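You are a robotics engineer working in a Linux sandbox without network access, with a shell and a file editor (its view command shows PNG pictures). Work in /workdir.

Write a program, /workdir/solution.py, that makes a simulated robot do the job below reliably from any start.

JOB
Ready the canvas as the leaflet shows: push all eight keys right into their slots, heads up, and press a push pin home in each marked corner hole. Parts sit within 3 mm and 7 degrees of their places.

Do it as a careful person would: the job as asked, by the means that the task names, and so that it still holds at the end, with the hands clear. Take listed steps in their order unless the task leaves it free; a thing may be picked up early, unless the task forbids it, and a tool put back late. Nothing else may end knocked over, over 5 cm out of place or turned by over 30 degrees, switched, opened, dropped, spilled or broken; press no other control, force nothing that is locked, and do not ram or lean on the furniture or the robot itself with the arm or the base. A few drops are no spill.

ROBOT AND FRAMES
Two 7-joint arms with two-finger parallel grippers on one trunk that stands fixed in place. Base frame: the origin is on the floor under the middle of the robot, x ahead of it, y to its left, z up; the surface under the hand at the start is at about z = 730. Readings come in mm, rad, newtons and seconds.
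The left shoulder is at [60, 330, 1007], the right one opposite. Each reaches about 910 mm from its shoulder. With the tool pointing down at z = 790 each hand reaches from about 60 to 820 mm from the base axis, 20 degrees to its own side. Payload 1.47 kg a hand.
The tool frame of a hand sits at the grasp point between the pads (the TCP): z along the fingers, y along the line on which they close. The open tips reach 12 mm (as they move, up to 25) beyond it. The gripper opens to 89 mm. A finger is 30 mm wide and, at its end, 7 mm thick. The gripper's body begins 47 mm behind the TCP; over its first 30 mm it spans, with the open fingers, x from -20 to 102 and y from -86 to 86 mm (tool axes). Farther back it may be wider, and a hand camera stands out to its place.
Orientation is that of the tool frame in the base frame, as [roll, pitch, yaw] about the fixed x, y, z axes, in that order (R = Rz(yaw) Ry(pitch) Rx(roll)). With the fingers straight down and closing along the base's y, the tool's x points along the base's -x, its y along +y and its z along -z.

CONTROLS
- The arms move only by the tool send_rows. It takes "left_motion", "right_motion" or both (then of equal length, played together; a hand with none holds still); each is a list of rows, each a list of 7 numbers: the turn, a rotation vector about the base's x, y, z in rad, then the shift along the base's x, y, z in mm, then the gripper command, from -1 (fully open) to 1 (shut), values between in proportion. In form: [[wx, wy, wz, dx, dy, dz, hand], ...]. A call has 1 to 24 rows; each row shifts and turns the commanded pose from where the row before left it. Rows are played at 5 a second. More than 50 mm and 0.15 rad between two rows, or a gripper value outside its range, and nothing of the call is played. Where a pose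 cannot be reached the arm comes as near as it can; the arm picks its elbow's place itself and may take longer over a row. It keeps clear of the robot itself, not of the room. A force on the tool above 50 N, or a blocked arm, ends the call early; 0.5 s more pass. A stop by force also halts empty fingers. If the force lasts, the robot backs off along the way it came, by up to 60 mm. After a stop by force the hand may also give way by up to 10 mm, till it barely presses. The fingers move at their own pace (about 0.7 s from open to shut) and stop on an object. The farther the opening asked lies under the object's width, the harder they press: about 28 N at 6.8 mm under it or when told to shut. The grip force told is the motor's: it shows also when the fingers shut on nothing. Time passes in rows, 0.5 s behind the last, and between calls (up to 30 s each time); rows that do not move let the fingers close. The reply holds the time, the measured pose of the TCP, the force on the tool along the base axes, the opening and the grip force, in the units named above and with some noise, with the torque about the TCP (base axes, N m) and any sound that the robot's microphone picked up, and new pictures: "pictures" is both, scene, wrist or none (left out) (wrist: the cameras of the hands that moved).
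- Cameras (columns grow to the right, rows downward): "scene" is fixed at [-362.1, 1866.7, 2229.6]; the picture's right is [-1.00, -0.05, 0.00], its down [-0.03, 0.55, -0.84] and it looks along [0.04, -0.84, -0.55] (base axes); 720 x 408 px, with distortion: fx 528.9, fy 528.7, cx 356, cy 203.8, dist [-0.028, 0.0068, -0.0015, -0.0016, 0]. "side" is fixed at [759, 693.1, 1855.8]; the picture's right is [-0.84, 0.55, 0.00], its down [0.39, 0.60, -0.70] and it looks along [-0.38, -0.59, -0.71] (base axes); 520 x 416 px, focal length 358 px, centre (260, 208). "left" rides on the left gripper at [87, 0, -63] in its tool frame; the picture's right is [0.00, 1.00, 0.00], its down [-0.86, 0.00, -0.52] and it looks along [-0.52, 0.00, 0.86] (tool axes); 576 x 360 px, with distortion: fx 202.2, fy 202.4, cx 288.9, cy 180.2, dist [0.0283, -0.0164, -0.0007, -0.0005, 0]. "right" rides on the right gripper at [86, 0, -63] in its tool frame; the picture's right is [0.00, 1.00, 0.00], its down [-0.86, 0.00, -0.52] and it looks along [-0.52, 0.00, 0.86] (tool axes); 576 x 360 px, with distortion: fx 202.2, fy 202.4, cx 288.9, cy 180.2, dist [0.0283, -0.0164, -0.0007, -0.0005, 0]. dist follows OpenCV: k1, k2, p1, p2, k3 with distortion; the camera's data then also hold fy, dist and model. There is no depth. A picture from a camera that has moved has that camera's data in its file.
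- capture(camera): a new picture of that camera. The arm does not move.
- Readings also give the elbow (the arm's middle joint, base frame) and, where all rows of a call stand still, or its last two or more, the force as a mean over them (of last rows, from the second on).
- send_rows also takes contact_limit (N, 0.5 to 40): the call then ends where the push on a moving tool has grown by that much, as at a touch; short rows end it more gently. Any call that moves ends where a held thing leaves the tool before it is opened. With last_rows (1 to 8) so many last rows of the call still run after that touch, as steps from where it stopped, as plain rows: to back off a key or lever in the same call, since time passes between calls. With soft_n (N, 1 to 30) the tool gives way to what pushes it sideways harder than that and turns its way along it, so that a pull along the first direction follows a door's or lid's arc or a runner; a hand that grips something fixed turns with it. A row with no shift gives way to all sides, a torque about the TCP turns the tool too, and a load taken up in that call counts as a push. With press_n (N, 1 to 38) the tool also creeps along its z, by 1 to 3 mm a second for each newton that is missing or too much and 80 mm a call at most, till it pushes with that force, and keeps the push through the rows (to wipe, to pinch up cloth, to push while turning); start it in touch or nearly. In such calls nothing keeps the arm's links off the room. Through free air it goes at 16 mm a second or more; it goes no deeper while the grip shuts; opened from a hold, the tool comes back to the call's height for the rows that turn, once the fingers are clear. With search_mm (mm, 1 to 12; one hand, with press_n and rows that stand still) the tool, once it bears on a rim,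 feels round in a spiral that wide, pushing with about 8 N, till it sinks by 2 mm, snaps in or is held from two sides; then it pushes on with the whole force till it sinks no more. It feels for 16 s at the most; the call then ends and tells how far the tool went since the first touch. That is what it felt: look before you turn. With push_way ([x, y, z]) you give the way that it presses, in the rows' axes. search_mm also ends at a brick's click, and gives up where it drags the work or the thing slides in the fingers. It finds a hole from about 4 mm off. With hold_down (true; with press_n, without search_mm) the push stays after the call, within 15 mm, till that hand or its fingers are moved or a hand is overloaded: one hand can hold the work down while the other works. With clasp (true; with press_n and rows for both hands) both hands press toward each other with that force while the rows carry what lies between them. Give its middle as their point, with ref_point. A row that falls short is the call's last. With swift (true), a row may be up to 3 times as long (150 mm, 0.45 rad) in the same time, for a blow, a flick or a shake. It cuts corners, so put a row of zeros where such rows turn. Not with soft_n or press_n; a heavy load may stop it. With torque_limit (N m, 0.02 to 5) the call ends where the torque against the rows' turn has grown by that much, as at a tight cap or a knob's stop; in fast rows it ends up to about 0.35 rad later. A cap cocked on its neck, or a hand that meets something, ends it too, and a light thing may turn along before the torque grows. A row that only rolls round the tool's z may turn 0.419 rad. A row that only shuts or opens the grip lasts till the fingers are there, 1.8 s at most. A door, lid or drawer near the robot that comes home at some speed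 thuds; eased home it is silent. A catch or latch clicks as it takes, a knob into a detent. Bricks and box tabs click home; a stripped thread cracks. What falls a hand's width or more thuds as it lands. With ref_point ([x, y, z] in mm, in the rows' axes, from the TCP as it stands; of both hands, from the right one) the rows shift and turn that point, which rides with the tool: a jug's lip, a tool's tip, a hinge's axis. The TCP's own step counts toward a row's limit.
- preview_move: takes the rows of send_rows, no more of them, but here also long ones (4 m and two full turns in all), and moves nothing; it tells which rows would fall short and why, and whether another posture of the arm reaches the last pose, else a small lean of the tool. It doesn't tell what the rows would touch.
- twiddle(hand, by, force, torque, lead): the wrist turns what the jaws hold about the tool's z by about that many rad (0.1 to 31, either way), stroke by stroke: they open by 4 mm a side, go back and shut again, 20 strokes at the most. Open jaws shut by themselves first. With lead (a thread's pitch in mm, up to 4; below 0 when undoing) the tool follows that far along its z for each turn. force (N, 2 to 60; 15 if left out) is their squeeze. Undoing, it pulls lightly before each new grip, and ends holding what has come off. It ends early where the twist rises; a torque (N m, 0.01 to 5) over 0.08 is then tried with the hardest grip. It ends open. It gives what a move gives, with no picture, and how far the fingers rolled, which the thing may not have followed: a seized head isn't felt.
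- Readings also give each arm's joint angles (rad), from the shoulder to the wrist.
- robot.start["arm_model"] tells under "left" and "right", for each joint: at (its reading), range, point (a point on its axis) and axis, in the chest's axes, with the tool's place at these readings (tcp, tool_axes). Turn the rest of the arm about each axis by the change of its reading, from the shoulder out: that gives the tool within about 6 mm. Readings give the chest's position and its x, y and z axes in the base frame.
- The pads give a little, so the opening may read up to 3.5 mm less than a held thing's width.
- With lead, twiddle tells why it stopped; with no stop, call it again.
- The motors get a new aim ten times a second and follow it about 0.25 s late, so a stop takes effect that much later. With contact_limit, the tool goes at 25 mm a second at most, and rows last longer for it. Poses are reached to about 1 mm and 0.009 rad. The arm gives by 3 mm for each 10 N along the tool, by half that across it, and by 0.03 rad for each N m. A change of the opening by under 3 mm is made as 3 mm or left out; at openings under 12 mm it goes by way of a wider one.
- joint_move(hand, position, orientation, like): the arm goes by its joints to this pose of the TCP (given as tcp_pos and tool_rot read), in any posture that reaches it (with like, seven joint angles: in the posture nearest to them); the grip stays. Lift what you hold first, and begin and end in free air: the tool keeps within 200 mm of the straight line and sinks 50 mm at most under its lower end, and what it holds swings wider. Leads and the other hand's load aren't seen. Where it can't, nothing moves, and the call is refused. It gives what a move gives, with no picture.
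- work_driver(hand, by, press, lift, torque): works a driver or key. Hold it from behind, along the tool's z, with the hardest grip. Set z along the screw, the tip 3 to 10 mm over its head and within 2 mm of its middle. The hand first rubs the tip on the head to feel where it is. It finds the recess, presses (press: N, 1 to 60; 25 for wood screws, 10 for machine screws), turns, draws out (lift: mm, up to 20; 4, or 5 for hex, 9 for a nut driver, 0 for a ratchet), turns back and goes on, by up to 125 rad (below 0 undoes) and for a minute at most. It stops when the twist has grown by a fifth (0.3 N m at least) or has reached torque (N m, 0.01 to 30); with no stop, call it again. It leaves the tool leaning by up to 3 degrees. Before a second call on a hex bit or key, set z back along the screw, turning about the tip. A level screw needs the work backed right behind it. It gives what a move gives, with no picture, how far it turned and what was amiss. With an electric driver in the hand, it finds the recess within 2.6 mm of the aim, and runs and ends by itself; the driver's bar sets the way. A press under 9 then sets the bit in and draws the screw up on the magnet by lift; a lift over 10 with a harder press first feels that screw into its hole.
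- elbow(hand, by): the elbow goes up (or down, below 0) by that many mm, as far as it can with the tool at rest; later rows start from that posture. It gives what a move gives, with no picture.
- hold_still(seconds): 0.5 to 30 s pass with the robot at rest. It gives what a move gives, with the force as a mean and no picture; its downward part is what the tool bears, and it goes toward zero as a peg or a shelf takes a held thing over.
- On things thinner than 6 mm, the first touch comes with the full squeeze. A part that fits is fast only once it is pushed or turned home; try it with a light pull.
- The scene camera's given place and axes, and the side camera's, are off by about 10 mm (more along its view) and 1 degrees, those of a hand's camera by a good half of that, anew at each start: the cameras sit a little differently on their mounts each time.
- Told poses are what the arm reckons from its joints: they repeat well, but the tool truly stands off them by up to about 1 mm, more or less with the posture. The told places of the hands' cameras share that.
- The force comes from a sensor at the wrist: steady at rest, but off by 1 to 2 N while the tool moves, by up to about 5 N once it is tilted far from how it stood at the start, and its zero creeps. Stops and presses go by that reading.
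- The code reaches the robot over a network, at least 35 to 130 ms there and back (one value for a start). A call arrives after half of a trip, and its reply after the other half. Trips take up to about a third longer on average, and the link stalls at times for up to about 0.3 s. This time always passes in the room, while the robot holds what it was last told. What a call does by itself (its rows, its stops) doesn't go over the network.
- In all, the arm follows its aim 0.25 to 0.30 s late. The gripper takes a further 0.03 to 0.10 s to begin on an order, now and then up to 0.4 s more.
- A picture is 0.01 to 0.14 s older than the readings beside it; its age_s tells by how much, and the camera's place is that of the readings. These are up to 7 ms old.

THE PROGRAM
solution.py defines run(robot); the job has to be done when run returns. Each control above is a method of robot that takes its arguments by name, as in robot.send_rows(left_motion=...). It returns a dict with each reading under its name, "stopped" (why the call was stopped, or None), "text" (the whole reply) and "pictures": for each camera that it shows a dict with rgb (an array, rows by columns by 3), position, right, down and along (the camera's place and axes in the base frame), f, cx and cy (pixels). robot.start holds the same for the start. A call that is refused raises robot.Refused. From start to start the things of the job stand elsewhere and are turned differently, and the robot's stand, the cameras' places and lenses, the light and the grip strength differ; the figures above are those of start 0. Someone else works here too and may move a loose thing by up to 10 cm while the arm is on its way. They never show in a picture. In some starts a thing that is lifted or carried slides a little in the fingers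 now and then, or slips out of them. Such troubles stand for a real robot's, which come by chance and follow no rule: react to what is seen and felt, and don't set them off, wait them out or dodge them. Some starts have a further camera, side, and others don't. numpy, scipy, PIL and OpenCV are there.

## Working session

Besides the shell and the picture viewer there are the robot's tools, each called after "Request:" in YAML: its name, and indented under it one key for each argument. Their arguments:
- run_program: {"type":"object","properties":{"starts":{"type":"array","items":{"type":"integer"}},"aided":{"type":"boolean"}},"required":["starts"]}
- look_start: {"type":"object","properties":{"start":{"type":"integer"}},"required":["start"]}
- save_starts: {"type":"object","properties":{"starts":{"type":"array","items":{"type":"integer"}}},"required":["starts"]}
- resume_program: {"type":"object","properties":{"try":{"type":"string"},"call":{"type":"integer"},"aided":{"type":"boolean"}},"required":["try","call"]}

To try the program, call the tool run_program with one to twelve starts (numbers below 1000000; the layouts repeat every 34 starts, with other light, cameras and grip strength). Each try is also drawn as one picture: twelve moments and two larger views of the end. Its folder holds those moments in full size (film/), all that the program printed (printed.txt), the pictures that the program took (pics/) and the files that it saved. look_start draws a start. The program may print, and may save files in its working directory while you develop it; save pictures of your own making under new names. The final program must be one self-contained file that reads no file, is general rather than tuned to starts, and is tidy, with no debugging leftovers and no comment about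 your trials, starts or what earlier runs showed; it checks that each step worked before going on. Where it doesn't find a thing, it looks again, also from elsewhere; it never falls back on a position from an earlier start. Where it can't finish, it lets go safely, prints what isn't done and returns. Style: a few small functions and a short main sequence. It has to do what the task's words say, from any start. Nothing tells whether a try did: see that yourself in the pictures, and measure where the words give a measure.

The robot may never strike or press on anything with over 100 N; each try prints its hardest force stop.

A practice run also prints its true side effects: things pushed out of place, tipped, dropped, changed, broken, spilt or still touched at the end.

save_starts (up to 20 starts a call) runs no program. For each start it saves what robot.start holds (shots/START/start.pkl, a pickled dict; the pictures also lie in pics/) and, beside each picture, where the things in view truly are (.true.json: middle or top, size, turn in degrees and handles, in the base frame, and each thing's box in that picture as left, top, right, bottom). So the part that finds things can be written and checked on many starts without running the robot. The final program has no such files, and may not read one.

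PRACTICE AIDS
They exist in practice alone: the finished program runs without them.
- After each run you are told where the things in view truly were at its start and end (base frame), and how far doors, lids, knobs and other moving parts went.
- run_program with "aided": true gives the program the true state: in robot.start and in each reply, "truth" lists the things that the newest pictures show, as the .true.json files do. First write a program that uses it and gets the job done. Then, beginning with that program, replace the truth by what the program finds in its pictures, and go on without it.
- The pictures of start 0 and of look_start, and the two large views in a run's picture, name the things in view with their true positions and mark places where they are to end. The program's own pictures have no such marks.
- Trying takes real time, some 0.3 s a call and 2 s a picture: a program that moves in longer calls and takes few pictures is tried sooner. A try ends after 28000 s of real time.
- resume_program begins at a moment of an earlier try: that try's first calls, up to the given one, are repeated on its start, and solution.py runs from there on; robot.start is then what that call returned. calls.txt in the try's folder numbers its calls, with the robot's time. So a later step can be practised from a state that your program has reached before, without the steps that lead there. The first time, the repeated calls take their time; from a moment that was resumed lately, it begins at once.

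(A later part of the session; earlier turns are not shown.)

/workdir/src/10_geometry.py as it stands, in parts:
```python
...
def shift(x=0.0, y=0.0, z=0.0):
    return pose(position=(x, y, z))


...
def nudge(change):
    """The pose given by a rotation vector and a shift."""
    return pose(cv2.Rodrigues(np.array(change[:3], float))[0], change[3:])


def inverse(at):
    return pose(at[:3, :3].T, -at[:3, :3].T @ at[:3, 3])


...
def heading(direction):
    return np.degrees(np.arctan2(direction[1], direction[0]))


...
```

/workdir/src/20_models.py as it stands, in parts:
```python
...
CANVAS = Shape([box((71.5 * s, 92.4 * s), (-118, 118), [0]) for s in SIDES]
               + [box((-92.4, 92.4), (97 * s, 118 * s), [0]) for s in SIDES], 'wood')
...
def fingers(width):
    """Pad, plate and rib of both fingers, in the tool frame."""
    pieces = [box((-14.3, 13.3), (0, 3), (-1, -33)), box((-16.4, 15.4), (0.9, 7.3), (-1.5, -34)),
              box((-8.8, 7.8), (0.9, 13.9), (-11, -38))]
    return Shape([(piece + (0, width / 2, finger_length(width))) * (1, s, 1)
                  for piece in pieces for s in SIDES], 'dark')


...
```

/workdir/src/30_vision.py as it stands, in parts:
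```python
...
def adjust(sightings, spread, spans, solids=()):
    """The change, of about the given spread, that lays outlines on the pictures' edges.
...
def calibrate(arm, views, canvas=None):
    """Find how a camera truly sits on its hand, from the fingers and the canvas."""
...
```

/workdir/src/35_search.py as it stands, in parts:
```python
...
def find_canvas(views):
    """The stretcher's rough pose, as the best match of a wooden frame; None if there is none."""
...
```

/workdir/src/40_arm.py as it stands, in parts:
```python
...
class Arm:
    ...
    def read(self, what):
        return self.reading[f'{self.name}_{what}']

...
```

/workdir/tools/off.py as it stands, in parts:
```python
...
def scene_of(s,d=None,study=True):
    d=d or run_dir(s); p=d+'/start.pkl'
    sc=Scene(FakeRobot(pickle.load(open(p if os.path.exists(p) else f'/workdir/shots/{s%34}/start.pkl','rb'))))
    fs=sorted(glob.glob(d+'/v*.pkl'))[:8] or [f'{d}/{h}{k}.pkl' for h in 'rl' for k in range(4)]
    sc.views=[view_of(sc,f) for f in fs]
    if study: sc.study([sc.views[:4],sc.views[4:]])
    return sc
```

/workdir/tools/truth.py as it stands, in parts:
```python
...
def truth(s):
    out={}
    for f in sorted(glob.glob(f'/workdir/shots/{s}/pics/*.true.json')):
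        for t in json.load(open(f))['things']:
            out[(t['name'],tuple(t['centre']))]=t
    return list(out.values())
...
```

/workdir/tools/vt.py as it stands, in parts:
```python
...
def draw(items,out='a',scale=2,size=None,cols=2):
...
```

```bash
cd /workdir && cat src/60_work.py src/70_main.py tools/dbg.py tools/off.py tools/show.py tools/build.sh
```

```text
# ---------------------------------------------------------------- planning

# start and goal are the part's poses, hold is the tool's pose in the part's frame.
Plan = namedtuple('Plan', 'arm part opening width hold start goal')


def room(scene, part, places, holds, opening):
    """For each hold on a part, how far the hand stays from other things at all the places."""
    cloud = hand_cloud(opening)
    return clearance(np.array([np.vstack([carry(place @ hold, cloud) for place in places])
                               for hold in holds]), scene.solids(but=part))


def backed(kind, at, by):
    return at @ shift(*-by * kind.way)


def options(scene, starts, goals, grips):
    """All choices of arm, grip, start and goal that seem feasible, the easiest first."""
    found = []
    for (a, arm), (g, grip) in product(enumerate(scene.arms), enumerate(grips)):
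        fresh = distance(arm.at, arm.rest) < 20
        picks = [arm.effort(at @ grip.poses[0]) + grip.cost + 0.5 * fresh for _, at in starts]
        places = [arm.effort(at @ grip.poses[0]) for at in goals] or [0]
        ways = [[distance(at, goal) / 150 for goal in goals or [at]] for _, at in starts]
        costs = np.add.outer(picks, places) + ways
        found += [(costs[i, j] + scene.doubt * scene.dice.random(), a, g, i, j)
                  for i, j in np.argwhere(costs < 25)]
    return [option[1:] for option in sorted(found)]


def choose(scene, parts, goals, grips):
    """The easiest way to take hold of one of the parts and, if any, bring it to a goal."""
    kind = parts[0].kind
    starts = [(part, part.at @ spin) for part in parts for spin in kind.spins]
    goals = [goal @ spin for goal in goals for spin in kind.spins]

    @cache
    def free_at_start(g, i):
        part, at = starts[i]
        return room(scene, part, [at], grips[g].poses, grips[g].opening) > 1.5

    @cache
    def free_at_goal(g, j):
        places = [goals[j], backed(kind, goals[j], kind.depth + 4)]
        return room(scene, None, places, grips[g].poses, grips[g].opening) > 3

    out_of_reach = set()
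    for a, g, i, j in options(scene, starts, goals, grips):
        if (a, g, 'start', i) in out_of_reach or (a, g, 'goal', j) in out_of_reach:
            continue
        free = free_at_start(g, i)
        if goals and free.any():
            free = free & free_at_goal(g, j)
        if not free.any():
            continue
        arm, grip, (part, start) = scene.arms[a], grips[g], starts[i]
        hold, goal = grip.poses[free.argmax()], goals[j] if goals else None
        scene.make_way(arm)
        if not arm.reaches(start @ hold):
            out_of_reach.add((a, g, 'start', i)); log('   no start', describe(arm, start @ hold), arm.why[20:130])
        elif goals and not arm.reaches(start @ hold, goal @ hold):
            out_of_reach.add((a, g, 'goal', j)); log('   no goal', describe(arm, goal @ hold), arm.why[20:130])
        else:
            log('PLAN', arm.name, kind.name, f'#{free.argmax()}', describe(arm, start @ hold), '->', describe(arm, goal @ hold) if goals else '')
            return Plan(arm, part, grip.opening, grip.width, hold, start, goal)
        if len(out_of_reach) > 40:
            break


# ---------------------------------------------------------------- working

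PROBES = [(0, 0)] + [(1.6 * np.cos(a), 1.6 * np.sin(a)) for a in np.radians([0, 180, 60, 240, 120, 300])]


def pick_up(scene, plan):
    arm, part = plan.arm, plan.part
    arm.opening, part.at = plan.opening, plan.start
    arm.travel(part.at @ plan.hold @ shift(z=-50))
    if not scene.refit(part, [arm.look()], spread_of((1.5, 1.5, 5), (3, 3, 0.5))):
        raise Setback(f'a {part.kind.name} is not where it was')
    arm.ease(part.at @ plan.hold)
    arm.set_opening(0)
    log('gripped', arm.read('width'), (arm.at - part.at @ plan.hold)[:3, 3], arm.read('wrist_force'))
    if abs(arm.read('width') - plan.width) > 1.5:
        raise Setback(f'the grip on a {part.kind.name} failed')
    scene.parts.remove(part)
    arm.load, arm.source = Part(part.kind, inverse(plan.hold)), arm.at
    arm.rise()


def check_load(arm, view):
    """See how the part now sits between the fingers."""
    kind = arm.load.kind
    at, score = fit(kind.shape, view.tool @ arm.load.at, [view], (),
                    spread_of((kind.play, 8, kind.play), (2, 0.3, 2)), (10, 6, 4, 3, 2, 2),
                    about=view.tool @ shift(z=20))
    d = inverse(view.tool) @ at @ inverse(arm.load.at)
    log(f'load {score:.2f} n {len(adjust.last[0])} rot', np.degrees(cv2.Rodrigues(d[:3, :3])[0][:, 0]), 'mid', carry(d, (0, 0, 20)) - (0, 0, 20),
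        'tip', carry(at, kind.extent[-1]) - carry(view.tool @ arm.load.at, kind.extent[-1]))
    if score < 0.6:
        raise Setback(f'the {kind.name} has slipped')
    arm.load.at = inverse(view.tool) @ at


def let_go(scene, arm, opening):
    """Release the load where it is, and see from above how it has come to lie."""
    part = Part(arm.load.kind, arm.at @ arm.load.at)
    arm.set_opening(opening)
    arm.load = None
    scene.parts.append(part)
    arm.rise()
    return part


def insert(scene, plan):
    """Bring the held part into its seat; if it meets the rim, try just beside that."""
    arm, kind, seat = plan.arm, plan.part.kind, inverse(scene.canvas) @ plan.goal
    across = np.cross(kind.way, (0, 1, 0)), (0, 1, 0)
    for probe in PROBES:
        arm.travel(backed(kind, scene.canvas @ seat, kind.depth + 4) @ inverse(arm.load.at))
        check_load(arm, scene.look_closely(arm))
        home, hold = scene.canvas @ seat @ shift(*np.dot(probe, across)), inverse(arm.load.at)
        entry = backed(kind, home, kind.depth + 4)
        if room(scene, None, [entry, backed(kind, home, 2)], [hold], plan.opening)[0] < 0.5:
            raise Setback(f'the {kind.name} has slipped too far')
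        arm.travel(entry @ hold)
        arm.ease(entry @ hold)
        arm.slide(backed(kind, home, -2) @ hold, 1.5, contact_limit=4)
        off = (inverse(home) @ arm.at @ arm.load.at)[:3, 3]
        log('pushed', np.round(probe, 1), off, arm.read('wrist_force'), arm.read('width'), bool(arm.reading['stopped']))
        if -off @ kind.way < kind.depth - 4:
            return inspect(scene, arm, let_go(scene, arm, plan.opening))
        arm.slide(entry @ hold)
        arm.rise()
    raise Setback(f'the {kind.name} does not go in')


def inspect(scene, arm, part):
    if not scene.refit(part, [scene.look_closely(arm)]):
        raise Setback(f'the {part.kind.name} is not in its seat')
    log('gaps', [round(float(g), 1) for g in (scene.gap(part, seat) for seat in SEATS) if g is not None])


def press_home(scene, part):
    """Press a part the rest of its way with shut fingers, giving way to all sides."""
    kind, seated = part.kind, part.at
    part.at = backed(kind, seated, 4)
    plan = choose(scene, [part], [], kind.pushers)
    part.at = seated
    if not plan:
        raise Setback(f'the {kind.name} cannot be pressed')
    arm, ready, way = plan.arm, plan.start @ plan.hold, (seated[:3, :3] @ kind.way)
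    way = next(carry(scene.canvas @ seat.at, kind.way) - (scene.canvas @ seat.at)[:3, 3]
               for seat in SEATS if scene.gap(part, seat) is not None)
    arm.opening = 0
    arm.travel(ready)
    arm.ease(ready)
    for force, rows in ((8, 6), (24, 10), (1, 8)):
        arm.follow([arm.at] * rows, press_n=force, soft_n=1, push_way=way.tolist())
        log('press', force, (arm.at - ready)[:3, 3], arm.read('wrist_force'), arm.reading['stopped'] or '', [l for l in arm.reading['text'].split('\n') if 'heard' in l])
    part.at = shift(*way * (way @ (arm.at - ready)[:3, 3] - 4)) @ seated
    arm.slide(shift(*-6 * way) @ arm.at)
    arm.rise()
    inspect(scene, arm, part)


def supply(scene, seat):
    kind = seat.kind
    if not scene.loose(kind):
        raise Setback(f'no loose {kind.name} is to be seen')
    plan = choose(scene, scene.loose(kind), [scene.canvas @ seat.at], kind.grips)
    if not plan:
        raise Setback('no plan')
    pick_up(scene, plan)
    insert(scene, plan)


def recover(scene):
    """Put back what a hand still holds, and lift the hands clear."""
    for arm in scene.arms:
        if arm.load and arm.read('width') > 4:
            with suppress(Setback, arm.robot.Refused):
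                arm.rise()
                arm.travel(arm.source)
                arm.slide(arm.source, 5, contact_limit=4)
        if arm.opening == 0:
            arm.set_opening(round(arm.read('width')) + 14)
        arm.load = None
        arm.slide(arm.raised(arm.at))


def fill(scene, seat):
    for attempt in range(4):
        if scene.is_done(seat):
            return
        try:
            if scene.occupant(seat):
                press_home(scene, scene.occupant(seat))
            else:
                supply(scene, seat)
        except (Setback, scene.arms[0].robot.Refused) as reason:
            log('SETBACK', reason)
            recover(scene)
            scene.survey()


def run(robot):
    scene = Scene(robot)
    scene.survey()
    for k, seat in enumerate(SEATS):
        log('== seat', k)
        fill(scene, seat)
    scene.survey()
    scene.make_way()
    print('gaps', [None if scene.occupant(s) is None else round(float(scene.gap(scene.occupant(s), s)), 1) for s in SEATS])


# ---- development only
import pickle, time
np.set_printoptions(suppress=True, linewidth=200, precision=2)
_look = Arm.look
def _saving_look(self):
    picture = self.robot.capture(camera=self.name)['pictures'][self.name]
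    self.at = told_camera(picture) @ inverse(self.told_mount)
    n = _saving_look.n = getattr(_saving_look, 'n', -1) + 1
    v = View(picture, self); v.n = n
    pickle.dump({'pic': picture, 'arm': self.name, 'mount': self.mount, 'load': None if self.load is None else (self.load.kind.name, self.load.at),
                 'r': {k: x for k, x in self.reading.items() if k != 'pictures'}}, open(f'v{n:03}.pkl', 'wb'))
    return v
Arm.look = _saving_look
find_parts.log = []
_LOG = open('log.txt', 'w') if __name__ != 'offline' else None
_clock = [0]
_note = Arm.note
def _noting(self, reading):
    _note(self, reading); _clock[0] = reading['clock']
Arm.note = _noting
def log(*a):
    print(f'{_clock[0]:5.0f}', *a, file=_LOG, flush=True)
def describe(arm, tool):
    lean, facing = attitude(tool); z = tool[:3, 2]
    return f'{tool[:3,3].round()} lean {np.degrees(np.linalg.norm(lean)):.0f}@{heading(-z):.0f} camz {tool[2,0]:.1f} w {arm.wound(tool):.0f} r {np.linalg.norm(arm.wrist(tool)):.0f}'
# offline harness with the whole program
import pickle,glob,sys,time,os
sys.path.insert(0,'/workdir/tools')
from truth import truth
__name__='offline'
for f in sorted(glob.glob('/workdir/src/[1-6]*.py'))+['/workdir/tools/dbg.py']: exec(compile(open(f).read(),f,'exec'))
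_src=open('/workdir/tools/vt.py').read(); exec(_src[_src.index('def draw'):])
class FakeRobot:
    Refused=RuntimeError
    def __init__(s,start): s.start=start
def run_dir(s): return sorted(glob.glob(f'/workdir/runs/*_start{s}'))[-1]
def view_of(sc,f,mount=False):
    d=pickle.load(open(f,'rb')); a=[x for x in sc.arms if x.name==d.get('arm','right' if os.path.basename(f)[0]=='r' else 'left')][0]
    a.note(d['r']); a.at=told_camera(d['pic'])@inverse(a.told_mount)
    if mount: a.mount=d['mount']
    v=View(d['pic'],a); v.d=d; v.n=os.path.basename(f)[1:4]; return v
def scene_of(s,d=None,study=True):
    d=d or run_dir(s); p=d+'/start.pkl'
    sc=Scene(FakeRobot(pickle.load(open(p if os.path.exists(p) else f'/workdir/shots/{s%34}/start.pkl','rb'))))
    fs=sorted(glob.glob(d+'/v*.pkl'))[:8] or [f'{d}/{h}{k}.pkl' for h in 'rl' for k in range(4)]
    sc.views=[view_of(sc,f) for f in fs]
    if study: sc.study([sc.views[:4],sc.views[4:]])
    return sc
# show.py start scale n n n ... : saved views, with fitted canvas and seats
exec(open('/workdir/tools/off.py').read())
s=sys.argv[1]; d=s if '/' in s else run_dir(int(s)); s=int(d.split('start')[-1].strip('/')); sc=scene_of(s,d,False); ims=[]
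for n in sys.argv[3:]:
    v=view_of(sc,f'{d}/v{int(n):03}.pkl',True); im=cv2.resize(v.rgb,None,fx=float(sys.argv[2]),fy=float(sys.argv[2]),interpolation=cv2.INTER_CUBIC)[...,::-1].copy()
    im=(255*(im/255)**.8).astype(np.uint8); cv2.putText(im,n,(5,20),0,.7,(0,255,0),2); ims.append(im)
cols=2 if float(sys.argv[2])>1 else 3
ims+=[ims[0]*0]*(-len(ims)%cols); cv2.imwrite('/workdir/view/a.png',np.vstack([np.hstack(ims[i:i+cols]) for i in range(0,len(ims),cols)]))
cd /workdir; cat src/[1-6]*.py tools/dbg.py ${1:-src/70_main.py} > solution.py; cd /tmp && python3 -c "exec(open('/workdir/solution.py').read())"
```

```bash
cd /workdir && cat tools/vt.py tools/truth.py tools/t_cal.py tools/t_study.py; ls runs; cat runs/012_start102/log.txt | head -150
```

```text
import pickle,glob,sys,time,os
sys.path.insert(0,'/workdir/tools')
from truth import truth
for f in sorted(glob.glob('/workdir/src/[1-3]*.py')): exec(open(f).read())
np.set_printoptions(suppress=True,linewidth=190,precision=2)
class FakeArm:
    def __init__(s,start,name):
        s.name=name; s.reading=start
        T=pose(Rotation.from_euler('xyz',start[name+'_tool_rot']).as_matrix(),start[name+'_tcp_pos']); s.at=T
        s.told_mount=s.mount=inverse(T)@told_camera(start['pictures'][name])
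    def read(s,w): return s.reading[f'{s.name}_{w}']
    def view(s,f):
        d=pickle.load(open(f,'rb')); s.reading=d['r']; s.at=told_camera(d['pic'])@inverse(s.told_mount); v=View(d['pic'],s); v.file=f; return v
STARTS=[34,36,37,40,43,47,52,55,56,61,63,64]
def load(s):
    d=f'/workdir/runs/010_start{s}/'; st=pickle.load(open(d+'start.pkl','rb')); arms=[FakeArm(st,n) for n in ('right','left')]
    first=[View(st['pictures'][a.name],a) for a in arms]
    V=[[a.view(d+f'{a.name[0]}{k}.pkl') for k in range(4)] for a in arms]
    C=shift(*[t['centre'] for t in truth(s%34) if t['name']=='deep canvas'][0])@shift(z=18)
    return arms,first,V,C
def draw(items,out='a',scale=2,size=None,cols=2):
    ims=[]
    for v,shapes in items:
        O=[(outline(sh,v,inverse(v.camera)@at),inverse(v.camera)@at) for sh,at in shapes]; P=[o[1] for o,_ in O]
        if size: c=np.vstack(P).mean(0); M=np.array([[scale,0,size[0]/2-scale*c[0]],[0,scale,size[1]/2-scale*c[1]]]); S=size
        else: M=np.array([[scale,0,0],[0,scale,0.]]); S=(int(576*scale),int(360*scale))
        im=cv2.warpAffine(v.rgb,M,S,flags=cv2.INTER_CUBIC); im=(255*(im/255)**.8).astype(np.uint8)
        for (p3,p,_),T in O:
            for q,ok in zip(p,v.shows(carry(T,p3))): cv2.circle(im,tuple(np.clip(M@np.r_[q,1],-1e4,1e4).round().astype(int)),1,(0,255,0) if ok else (0,160,255),-1)
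        ims.append(im[...,::-1])
    ims+=[ims[0]*0]*(-len(ims)%cols); cv2.imwrite(f'/workdir/view/{out}.png',np.vstack([np.hstack(ims[i:i+cols]) for i in range(0,len(ims),cols)]))
import json,glob,sys,pickle
def truth(s):
    out={}
    for f in sorted(glob.glob(f'/workdir/shots/{s}/pics/*.true.json')):
        for t in json.load(open(f))['things']:
            out[(t['name'],tuple(t['centre']))]=t
    return list(out.values())
if __name__=='__main__':
  for s in range(34):
    T=truth(s); st=pickle.load(open(f'/workdir/shots/{s}/start.pkl','rb'))
    print('==',s,list(st['pictures']),st['left_tcp_pos'],st['right_tcp_pos'])
    for n in ['canvas parts board','deep canvas']:
        for t in T:
            if t['name']==n: print('  ',n,t['centre'],t['size'],t['yaw'],t['foot_top_z'])
    print('   pins',[(t['centre'],t['yaw'],t['tilt']) for t in T if t['name']=='push pin'])
    print('   keys',[(t['centre'][:2],t['yaw'],t['tilt']) for t in T if t['name']=='canvas key'], set(tuple(t['size']) for t in T if t['name']=='canvas key'))
    print('   other',[t for t in T if t['name'] not in ('canvas key','push pin','deep canvas','canvas parts board')])
exec(open('/workdir/tools/vt.py').read())
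D=[]
for s in STARTS:
    arms,first,V,C=load(s)
    for a,vs in zip(arms,V):
        t=time.time(); c0,s0=calibrate(a,vs); m0=a.mount; c,s1=calibrate(a,vs,C); e,w=adjust.last
        d=inverse(a.told_mount)@a.mount
        print(s,a.name[0],'fing %.2f joint %.2f med %.2f'%(s0,s1,np.median(abs(e[w>.5]))),'mount',np.degrees(cv2.Rodrigues(d[:3,:3])[0][:,0]),d[:3,3],'2nd',c[3:6],'canvas',np.degrees(c[6:9]),c[9:],'%.1fs'%(time.time()-t))
        if s in (43,64) and a.name=='left': D+=[(vs[3],[(fingers(vs[0].width),vs[3].tool),(CANVAS,C@nudge(c[6:]))])]
draw(D,cols=1,scale=2.3)
exec(open('/workdir/tools/off.py').read())
out={}
for s in map(int,sys.argv[1:]):
    find_parts.log=[]; sc=scene_of(s); T=truth(s%34); e=[]
    for k,name,c in ((PINS,'push pin',(0,0,8)),(KEYS,'canvas key',(29,0,7))):
        P=np.array([t['centre'] for t in T if t['name']==name]); e.append(max(min(np.linalg.norm(P-carry(p.at,c),axis=1)) for p in sc.parts if p.kind is k))
    s_=sorted(l[2][0] for l in find_parts.log if l[2])
    print(s,s%34,len(sc.parts),'err',np.round(e,1),'scores',s_[:4],'tilts',[round(angle(p.at[:3,2],(0,0,1))) for p in sc.parts if p.at[2,2]<.995],flush=True)
    pickle.dump((sc.canvas,[(p.kind.name,p.at) for p in sc.parts]),open(f'/workdir/view/layout{s%34}.pkl','wb'))
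002_start1
004_start0
005_start20
006_start20
007_start11
007_start24
007_start5
007_start7
008_start7
009_start7
010_start34
010_start36
010_start37
010_start40
010_start43
010_start47
010_start52
010_start55
010_start56
010_start61
010_start63
010_start64
011_start69
011_start72
011_start76
011_start78
011_start80
011_start82
011_start83
011_start84
011_start85
011_start87
011_start91
011_start92
012_start102
012_start109
   44 == seat 0
   44 PLAN left key #7 [497. 262. 770.] lean 0@160 camz 0.0 w 5 r 441 -> [660.  98. 786.] lean 0@-111 camz 0.0 w 111 r 643
   55 refit key 1.00 [-0.52 -0.3   0.07] 0.2
   61 gripped 7.9 [0.04 0.33 0.7 ] [-0.1, -0.2, 1.1]
   68 v9 canvas 0.94 [ 0.41 -0.49  0.32] 0.06
   68 load 1.00 n 115 rot [-0.18  0.78 -0.04] mid [ 1.31  0.03 -0.33] tip [0.04 1.45 0.6 ]
   78 pushed [0 0] [ 1.04 -0.92 -0.32] [-0.6, -0.2, 0.1] 7.9 True
   82 v10 canvas 0.96 [ 0.55 -0.21 -0.75] -0.04
   82 refit key 1.00 [-1.17  0.86 -0.57] 1.4
   82 gaps [0.1]
   82 == seat 1
   82 PLAN left key #21 [557. 262. 772.] lean 10@-173 camz 0.2 w 14 r 462 -> [602.  99. 788.] lean 10@90 camz 0.2 w -71 r 574
   86 refit key 1.00 [-0.51  0.04 -0.03] 0.4
   92 gripped 7.9 [-0.52  0.15  0.28] [-0.1, -0.1, 0.6]
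  100 v12 canvas 0.74 [ 0.71 -0.35  1.  ] 0.01
  100 load 1.00 n 73 rot [-0.12  1.12 -0.11] mid [ 1.4   0.07 -0.46] tip [-0.11 -1.59  0.68]
  108 pushed [0 0] [-14.79   0.64  -0.42] [-0.2, 0.1, 0.0] 7.9 True
  112 v13 canvas 0.81 [-2.23  0.61 -0.19] 0.19
  112 refit key 0.66 [-2.04 -4.81 -2.73] 2.2
  112 gaps []
  112 SETBACK no plan
  158 refit key 0.61 [ 0.42 -0.9   0.25] 1.6
  158 PLAN left key #21 [617. 262. 774.] lean 12@178 camz 0.2 w 4 r 510 -> [600.  99. 788.] lean 10@90 camz 0.2 w -71 r 573
  176 refit key 1.00 [ 0.02 -1.18  0.03] 0.6
  182 gripped 7.9 [ 0.69 -0.13  0.61] [0.0, -0.3, 1.9]
  190 v23 canvas 0.75 [ 0.39 -0.37 -0.09] 0.17
  190 load 1.00 n 64 rot [-0.21 -1.12  0.19] mid [0.39 0.   0.62] tip [ 0.   -0.05 -0.19]
  195 SETBACK the left hand was held up
  253 refit key 0.68 [-0.17  1.46 -1.33] 1.0
  253 PLAN left key #22 [621.  96. 774.] lean 1@4 camz 0.0 w -66 r 613 -> [600.  96. 787.] lean 0@-64 camz -0.0 w -66 r 589
  272 refit key 0.88 [-0.19 -0.78  0.05] 0.1
  278 gripped 7.9 [ 0.15 -0.46 -0.5 ] [0.2, -0.7, 0.6]
  282 v33 canvas 0.83 [-0.09 -0.39  0.57] 0.21
  282 load 1.00 n 79 rot [ 0.24  0.23 -0.28] mid [ 0.02  0.01 -0.54] tip [-0.01 -0.35  0.24]
  292 pushed [0 0] [-0.25 -0.25 -1.09] [0.6, -0.3, -1.3] 7.9 True
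  296 v34 canvas 0.87 [0.06 0.15 0.02] 0.21
  296 refit key 0.59 [-0.24 -1.18 -0.03] 0.6
  296 SETBACK the key is not in its seat
  343 refit key 0.55 [ 0.53  1.15 -0.5 ] 3.1
  343 == seat 2
  364 PLAN right key #10 [ 498. -223.  772.] lean 10@2 camz -0.2 w -10 r 493 -> [659. -59. 787.] lean 10@-90 camz -0.2 w -111 r 642
  368 refit key 1.00 [-0.85  0.47 -0.1 ] 0.3
  374 gripped 7.9 [0.39 0.23 0.77] [-0.4, 0.0, 5.8]
  382 v44 canvas 0.90 [-0.33 -1.4  -0.16] 0.19
  382 load 1.00 n 114 rot [ 0.21 -1.07 -0.21] mid [ 0.13 -0.16  0.46] tip [ 0.23  0.3  -0.37]
  392 pushed [0 0] [ 1.73  0.65 -0.97] [-0.9, 1.1, 0.2] 7.9 True
  396 v45 canvas 0.89 [0.93 0.35 0.13] 0.25
  396 refit key 0.98 [-1.57 -1.35 -1.08] 0.8
  396 gaps [-0.2]
  396 == seat 3
  396 PLAN right key #21 [ 559. -222.  773.] lean 10@179 camz 0.2 w -15 r 471 -> [601. -60. 789.] lean 10@-90 camz 0.2 w 67 r 587
  400 refit key 1.00 [-0.04  0.03  0.02] 0.3
  406 gripped 7.9 [-0.19  0.04 -0.07] [-0.4, -0.1, 0.8]
  414 v47 canvas 0.75 [-0.23  2.06  0.33] 0.33
  414 load 0.99 n 79 rot [ 0.12 -0.29 -0.08] mid [-0.59 -0.01 -0.19] tip [-0.01 -0.77  0.23]
  423 pushed [0 0] [1.63 0.26 0.1 ] [2.3, -1.9, -1.1] 7.9 False
  427 v48 canvas 0.85 [-0.43 -0.51 -0.43] -0.07
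  427 refit key 0.46 [ 1.28  1.51 -0.83] 1.0
  427 SETBACK the key is not in its seat
  466 refit key 0.77 [ 1.24 -0.6  -0.41] 1.3
  487 PLAN right key #21 [ 617. -222.  772.] lean 11@-172 camz 0.2 w -8 r 522 -> [600. -58. 788.] lean 10@-90 camz 0.2 w 67 r 587
  491 refit key 1.00 [-0.35 -0.79  0.15] 0.6
  497 gripped 7.9 [ 0.39 -0.09 -0.12] [-0.1, -0.2, 0.4]
  505 v58 canvas 0.79 [-0.19 -0.48  0.28] -0.14
  505 load 1.00 n 78 rot [-0.02  0.14  0.03] mid [-0.67 -0.01 -0.16] tip [-0.02 -0.61  0.  ]
  510 SETBACK the right hand was held up
  564 refit key 0.70 [0.13 0.55 0.03] 2.1
  587 PLAN right key #21 [ 618. -218.  772.] lean 11@-178 camz 0.2 w -9 r 525 -> [600. -58. 788.] lean 10@-90 camz 0.2 w 67 r 587
  591 refit key 1.00 [-0.99 -0.53 -0.07] 0.3
  597 gripped 7.9 [0.54 0.55 0.36] [-0.4, 0.3, 2.9]
  605 v68 canvas 0.79 [-0.4  -0.23  0.13] -0.12
  605 load 1.00 n 80 rot [ 0.06 -0.7   0.06] mid [ 0.9  -0.04  0.38] tip [-0.06  0.88 -0.03]
  609 SETBACK the right hand was held up
  664 refit key 0.70 [ 0.49 -0.57 -0.57] 0.4
  685 PLAN right key #21 [ 620. -218.  772.] lean 10@-171 camz 0.2 w -9 r 527 -> [600. -59. 788.] lean 10@-91 camz 0.2 w 67 r 586
  691 refit key 1.00 [-0.73 -0.22  0.15] 0.4
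  697 gripped 7.9 [-0.04  0.49  0.21] [-0.5, 0.7, 2.8]
  705 v78 canvas 0.79 [-0.66 -0.14  0.56] -0.11
  705 load 1.00 n 78 rot [0.   0.71 0.  ] mid [-0.69 -0.01 -0.32] tip [-0.01 -0.6   0.09]
  709 SETBACK the right hand was held up
  762 refit key 0.66 [ 0.85  0.47 -0.69] 1.5
  762 == seat 4
  762 PLAN left key #27 [600. 262. 772.] lean 21@177 camz 0.4 w 4 r 455 -> [676. -35. 794.] lean 20@-180 camz 0.3 w 34 r 645
  780 refit key 1.00 [-0.83  0.38  0.15] 0.5
  786 gripped 7.9 [ 0.91 -0.03  0.09] [0.1, -0.9, -0.2]
  793 v88 canvas 0.95 [-0.79 -2.32 -0.95] -0.29
  793 load 0.83 n 93 rot [-0.23 -2.57  0.18] mid [0.97 0.02 0.28] tip [ 0.29 -0.08 -0.01]
  801 pushed [0 0] [-8.22  0.52  0.38] [1.0, -1.7, 0.9] 7.9 True
  805 v89 canvas 0.98 [0.49 0.83 0.61] -0.17
  805 refit key 0.70 [ 2.14 -1.23  2.01] 3.7
  805 gaps [7.0]
  805 PLAN left key #0 [681. -14. 795.] lean 24@-179 camz 0.4 w 33 r 626 -> 
  812 press 8 [  0.54 -11.81   0.1 ] [-1.3, 6.0, 1.7]  []
  815 press 24 [  0.54 -32.51   2.6 ] [-1.3, 15.0, 1.1]  []
  817 press 1 [ -1.66 -32.01   2.8 ] [0.5, 1.3, -0.9]  []
  820 v90 canvas 0.45 [ 1.38 -0.01  0.02] -0.61
  820 SETBACK the canvas is not where it was
  868 refit key 0.26 [ 0.86 -0.71 -0.73] 3.8
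  868 PLAN left key #5 [653. 246. 773.] lean 31@-175 camz 0.5 w 16 r 477 -> [678. -54. 794.] lean 30@180 camz 0.5 w 37 r 626
  886 refit key 1.00 [ 0.18 -0.57  0.11] 0.3
  892 gripped 7.9 [ 0.42 -0.06 -0.24] [0.0, -1.2, 1.4]
  898 v100 canvas 0.94 [-0.42 -0.96  0.58] -0.63
  898 load 0.53 n 88 rot [ 0.09 -1.41 -0.18] mid [0.97 0.02 0.33] tip [ 0.93 -0.03  0.17]
  898 SETBACK the key has slipped
  955 PLAN left key #5 [655. 245. 773.] lean 31@-175 camz 0.5 w 16 r 478 -> [678. -54. 794.] lean 30@180 camz 0.5 w 37 r 625
  974 refit key 1.00 [-0.54 -0.53  0.11] 0.3
  980 gripped 7.9 [-0.04  0.17 -0.12] [-0.5, -0.8, -0.6]
  987 v110 canvas 0.94 [-1.01 -2.14  0.55] -0.65
  987 load 0.41 n 88 rot [ 0.32 -5.73 -0.59] mid [1.8  0.05 0.66] tip [ 1.42 -0.07  0.26]
  987 SETBACK the key has slipped
 1042 == seat 5
 1042 PLAN left key #21 [672. 246. 773.] lean 10@-175 camz 0.2 w 14 r 575 -> [577. -52. 795.] lean 10@-180 camz 0.2 w 38 r 610
 1060 refit key 1.00 [-0.14 -0.97  0.26] 0.9
 1066 gripped 7.9 [0.72 0.13 0.48] [0.3, -1.2, 1.5]
 1072 v120 canvas 0.89 [-0.26 -1.57  0.87] -0.69
 1072 load 0.98 n 65 rot [-0.2   1.04  0.22] mid [ 0.42 -0.01  0.18] tip [ 0.36  0.01 -0.09]
 1081 pushed [0 0] [-0.3   1.08 -0.44] [-1.4, 1.7, -0.4] 7.9 False
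 1085 v121 canvas 0.96 [-0.31  0.29 -0.23] -0.65
 1085 refit key 0.31 [-0.05 -0.51  0.87] 0.9
 1085 SETBACK the key is not in its seat
 1153 PLAN right key #10 [ 608. -229.  771.] lean 9@-7 camz -0.2 w -7 r 595 -> [577. -52. 794.] lean 10@-180 camz -0.2 w 149 r 551
 1158 refit key 1.00 [ 0.08 -1.09  0.4 ] 1.2
 1163 gripped 7.9 [0.69 0.14 0.58] [-0.2, 0.5, 2.7]
 1174 v131 canvas 0.94 [-0.2  -0.92 -0.43] -0.55
 1174 load 0.91 n 114 rot [ 0.14 -1.46 -0.15] mid [ 0.22 -0.16  0.21] tip [ 0.19 -0.21 -0.29]
 1178 SETBACK the right hand was held up
 1257 PLAN right key #10 [ 609. -229.  771.] lean 9@-3 camz -0.2 w -9 r 598 -> [577. -53. 794.] lean 10@-180 camz -0.2 w 149 r 550
 1262 refit key 1.00 [-0.15 -0.42  0.07] 0.2
 1268 gripped 7.9 [0.24 0.89 0.6 ] [0.3, 1.1, 3.6]
 1280 v141 canvas 0.94 [-0.95  0.25  0.18] -0.43
 1280 load 0.91 n 114 rot [ 0.06 -1.63 -0.11] mid [ 0.26 -0.18  0.44] tip [ 0.19 -0.2  -0.64]
 1284 SETBACK the right hand was held up
 1362 PLAN right key #10 [ 610. -227.  771.] lean 10@-1 camz -0.2 w -8 r 600 -> [577. -52. 794.] lean 10@180 camz -0.2 w 149 r 551
 1367 refit key 1.00 [-0.19 -0.23  0.03] 0.1
 1372 gripped 7.9 [0.77 0.31 0.97] [-0.3, 0.3, 6.2]
 1384 v151 canvas 0.94 [-0.27 -0.65 -0.16] -0.57
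 1384 load 0.92 n 114 rot [-0.05 -0.62  0.02] mid [ 0.45 -0.22  0.57] tip [-0.27 -0.21 -0.79]
 1388 SETBACK the right hand was held up
 1444 == seat 6
 1466 PLAN right key #5 [ 606. -226.  771.] lean 31@-178 camz 0.5 w -13 r 431 -> [679.  56. 795.] lean 30@180 camz 0.5 w -39 r 629
 1471 refit key 1.00 [-0.08 -1.39  0.06] 0.2
 1477 gripped 7.9 [-0.1   0.08 -0.39] [-0.5, 0.1, 1.9]
 1483 v161 canvas 0.93 [-1.15 -0.   -0.08] -0.48
 1483 load 0.62 n 81 rot [-0.31 -1.02  0.29] mid [0.72 0.02 1.06] tip [ 1.38 -0.06 -0.71]
 1492 pushed [0 0] [ 1.46 -0.71 -1.11] [-0.1, -1.4, -2.0] 7.9 True
 1496 v162 canvas 0.95 [ 1.63  0.42 -0.15] -0.35
 1496 refit key 0.73 [ 2.11 -1.32  1.11] 2.8
 1496 gaps [-0.2]
 1496 == seat 7
 1496 PLAN right key #21 [ 668. -238.  773.] lean 11@-180 camz 0.2 w -12 r 569 -> [579.  58. 795.] lean 10@-180 camz 0.2 w -39 r 614
```

View /workdir/start0/pics/000_side.png

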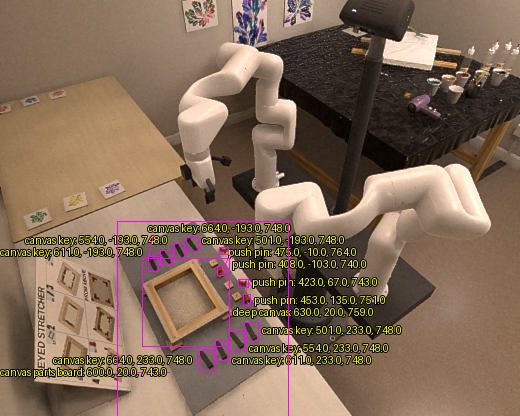

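```bash
cd /workdir && python3 tools/show.py 109 1 0 1 2 3 4 5 6 7 9 && ls runs/012_start109 | head -20; ls runs/012_start109/film
```

```text
calls.txt
film
film.png
log.txt
pics
printed.txt
solution.py
v000.pkl
v001.pkl
v002.pkl
v003.pkl
v004.pkl
v005.pkl
v006.pkl
v007.pkl
v008.pkl
v009.pkl
v010.pkl
v011.pkl
v012.pkl
00_0s.png
01_72s.png
02_148s.png
03_311s.png
04_477s.png
05_757s.png
06_1043s.png
07_1286s.png
08_1602s.png
09_2202s.png
10_2711s.png
11_3186s.png
```

View /workdir/view/a.png

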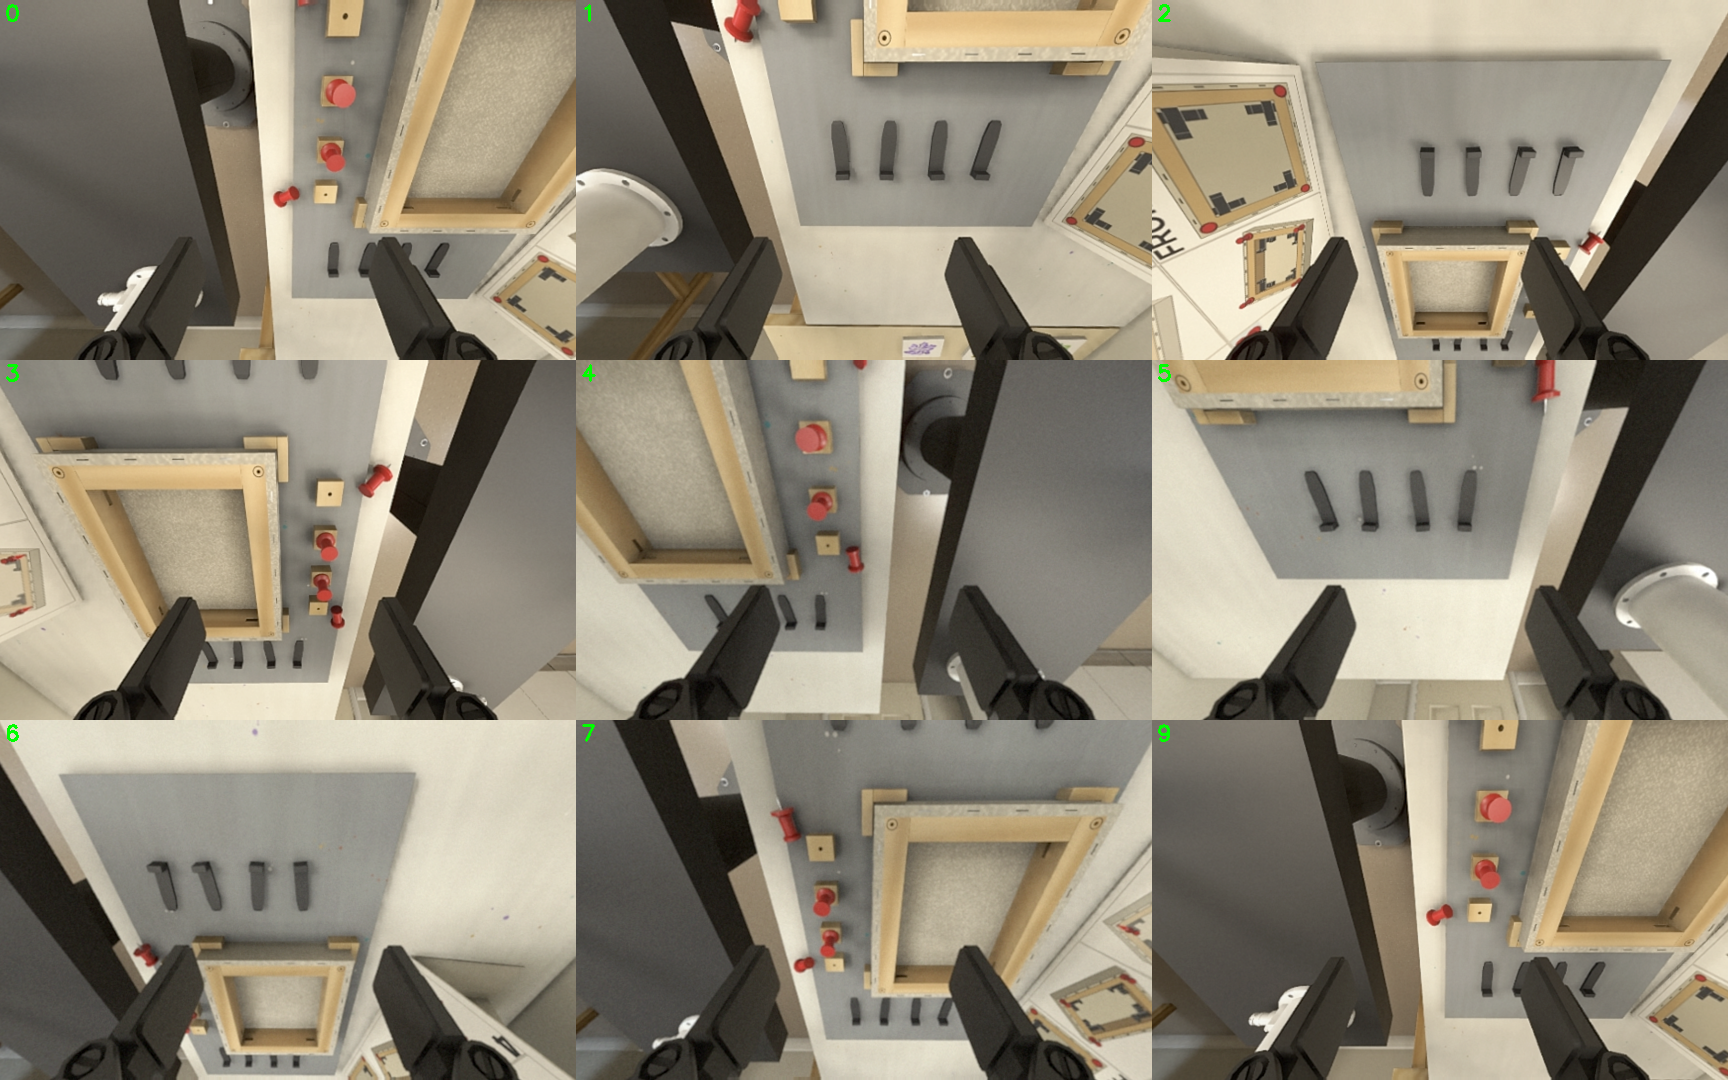

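```bash
cd /workdir && cat > tools/t_cal2.py <<'EOF'
exec(open('/workdir/tools/off.py').read())
for s in map(int,sys.argv[1:]):
    sc=scene_of(s,None,False); tours=[sc.views[:4],sc.views[4:]]
    C=shift(*[t['centre'] for t in truth(s%34) if t['name']=='deep canvas'][0])@shift(z=18)
    for a,vs in zip(sc.arms,tours): c0,s0=calibrate(a,vs); print(s,a.name,'fing',round(s0,2),c0[:6])
    canvas=find_canvas(sc.views); print('rough',(canvas-C)[:3,3],heading(canvas[:3,0])); D=[]
    for a,vs in zip(sc.arms,tours):
        c,s1=calibrate(a,vs,canvas); e,w=adjust.last; d=inverse(a.told_mount)@a.mount; K=canvas@nudge(c[6:])
        print(s,a.name[0],'joint %.2f med %.2f'%(s1,np.median(abs(e[w>.5]))),'mount',np.degrees(cv2.Rodrigues(d[:3,:3])[0][:,0]),d[:3,3],'canvas',(K-C)[:3,3],'%.2f'%heading(K[:3,0]))
        D+=[(v,[(fingers(vs[0].width),v.tool),(CANVAS,K)]) for v in (vs[0],vs[3])]
draw(D,cols=2,scale=1.7)
EOF
python3 tools/t_cal2.py 109
```

```text
109 right fing 1.0 [ 0.    0.    0.    1.   -4.    3.25]
109 left fing 1.0 [ 0.   -0.   -0.    0.05  2.35  7.23]
rough [-1.  1.  0.] 0.0
109 r joint 0.92 med 0.18 mount [ 0.84 -0.38  0.25] [ 2.04 -2.78  2.54] canvas [ 0.92 -2.26 -0.24] -0.22
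109 l joint 0.91 med 0.24 mount [ 0.56 -0.33  0.01] [0.84 3.14 6.95] canvas [-1.4   0.8  -1.76] -0.01
```

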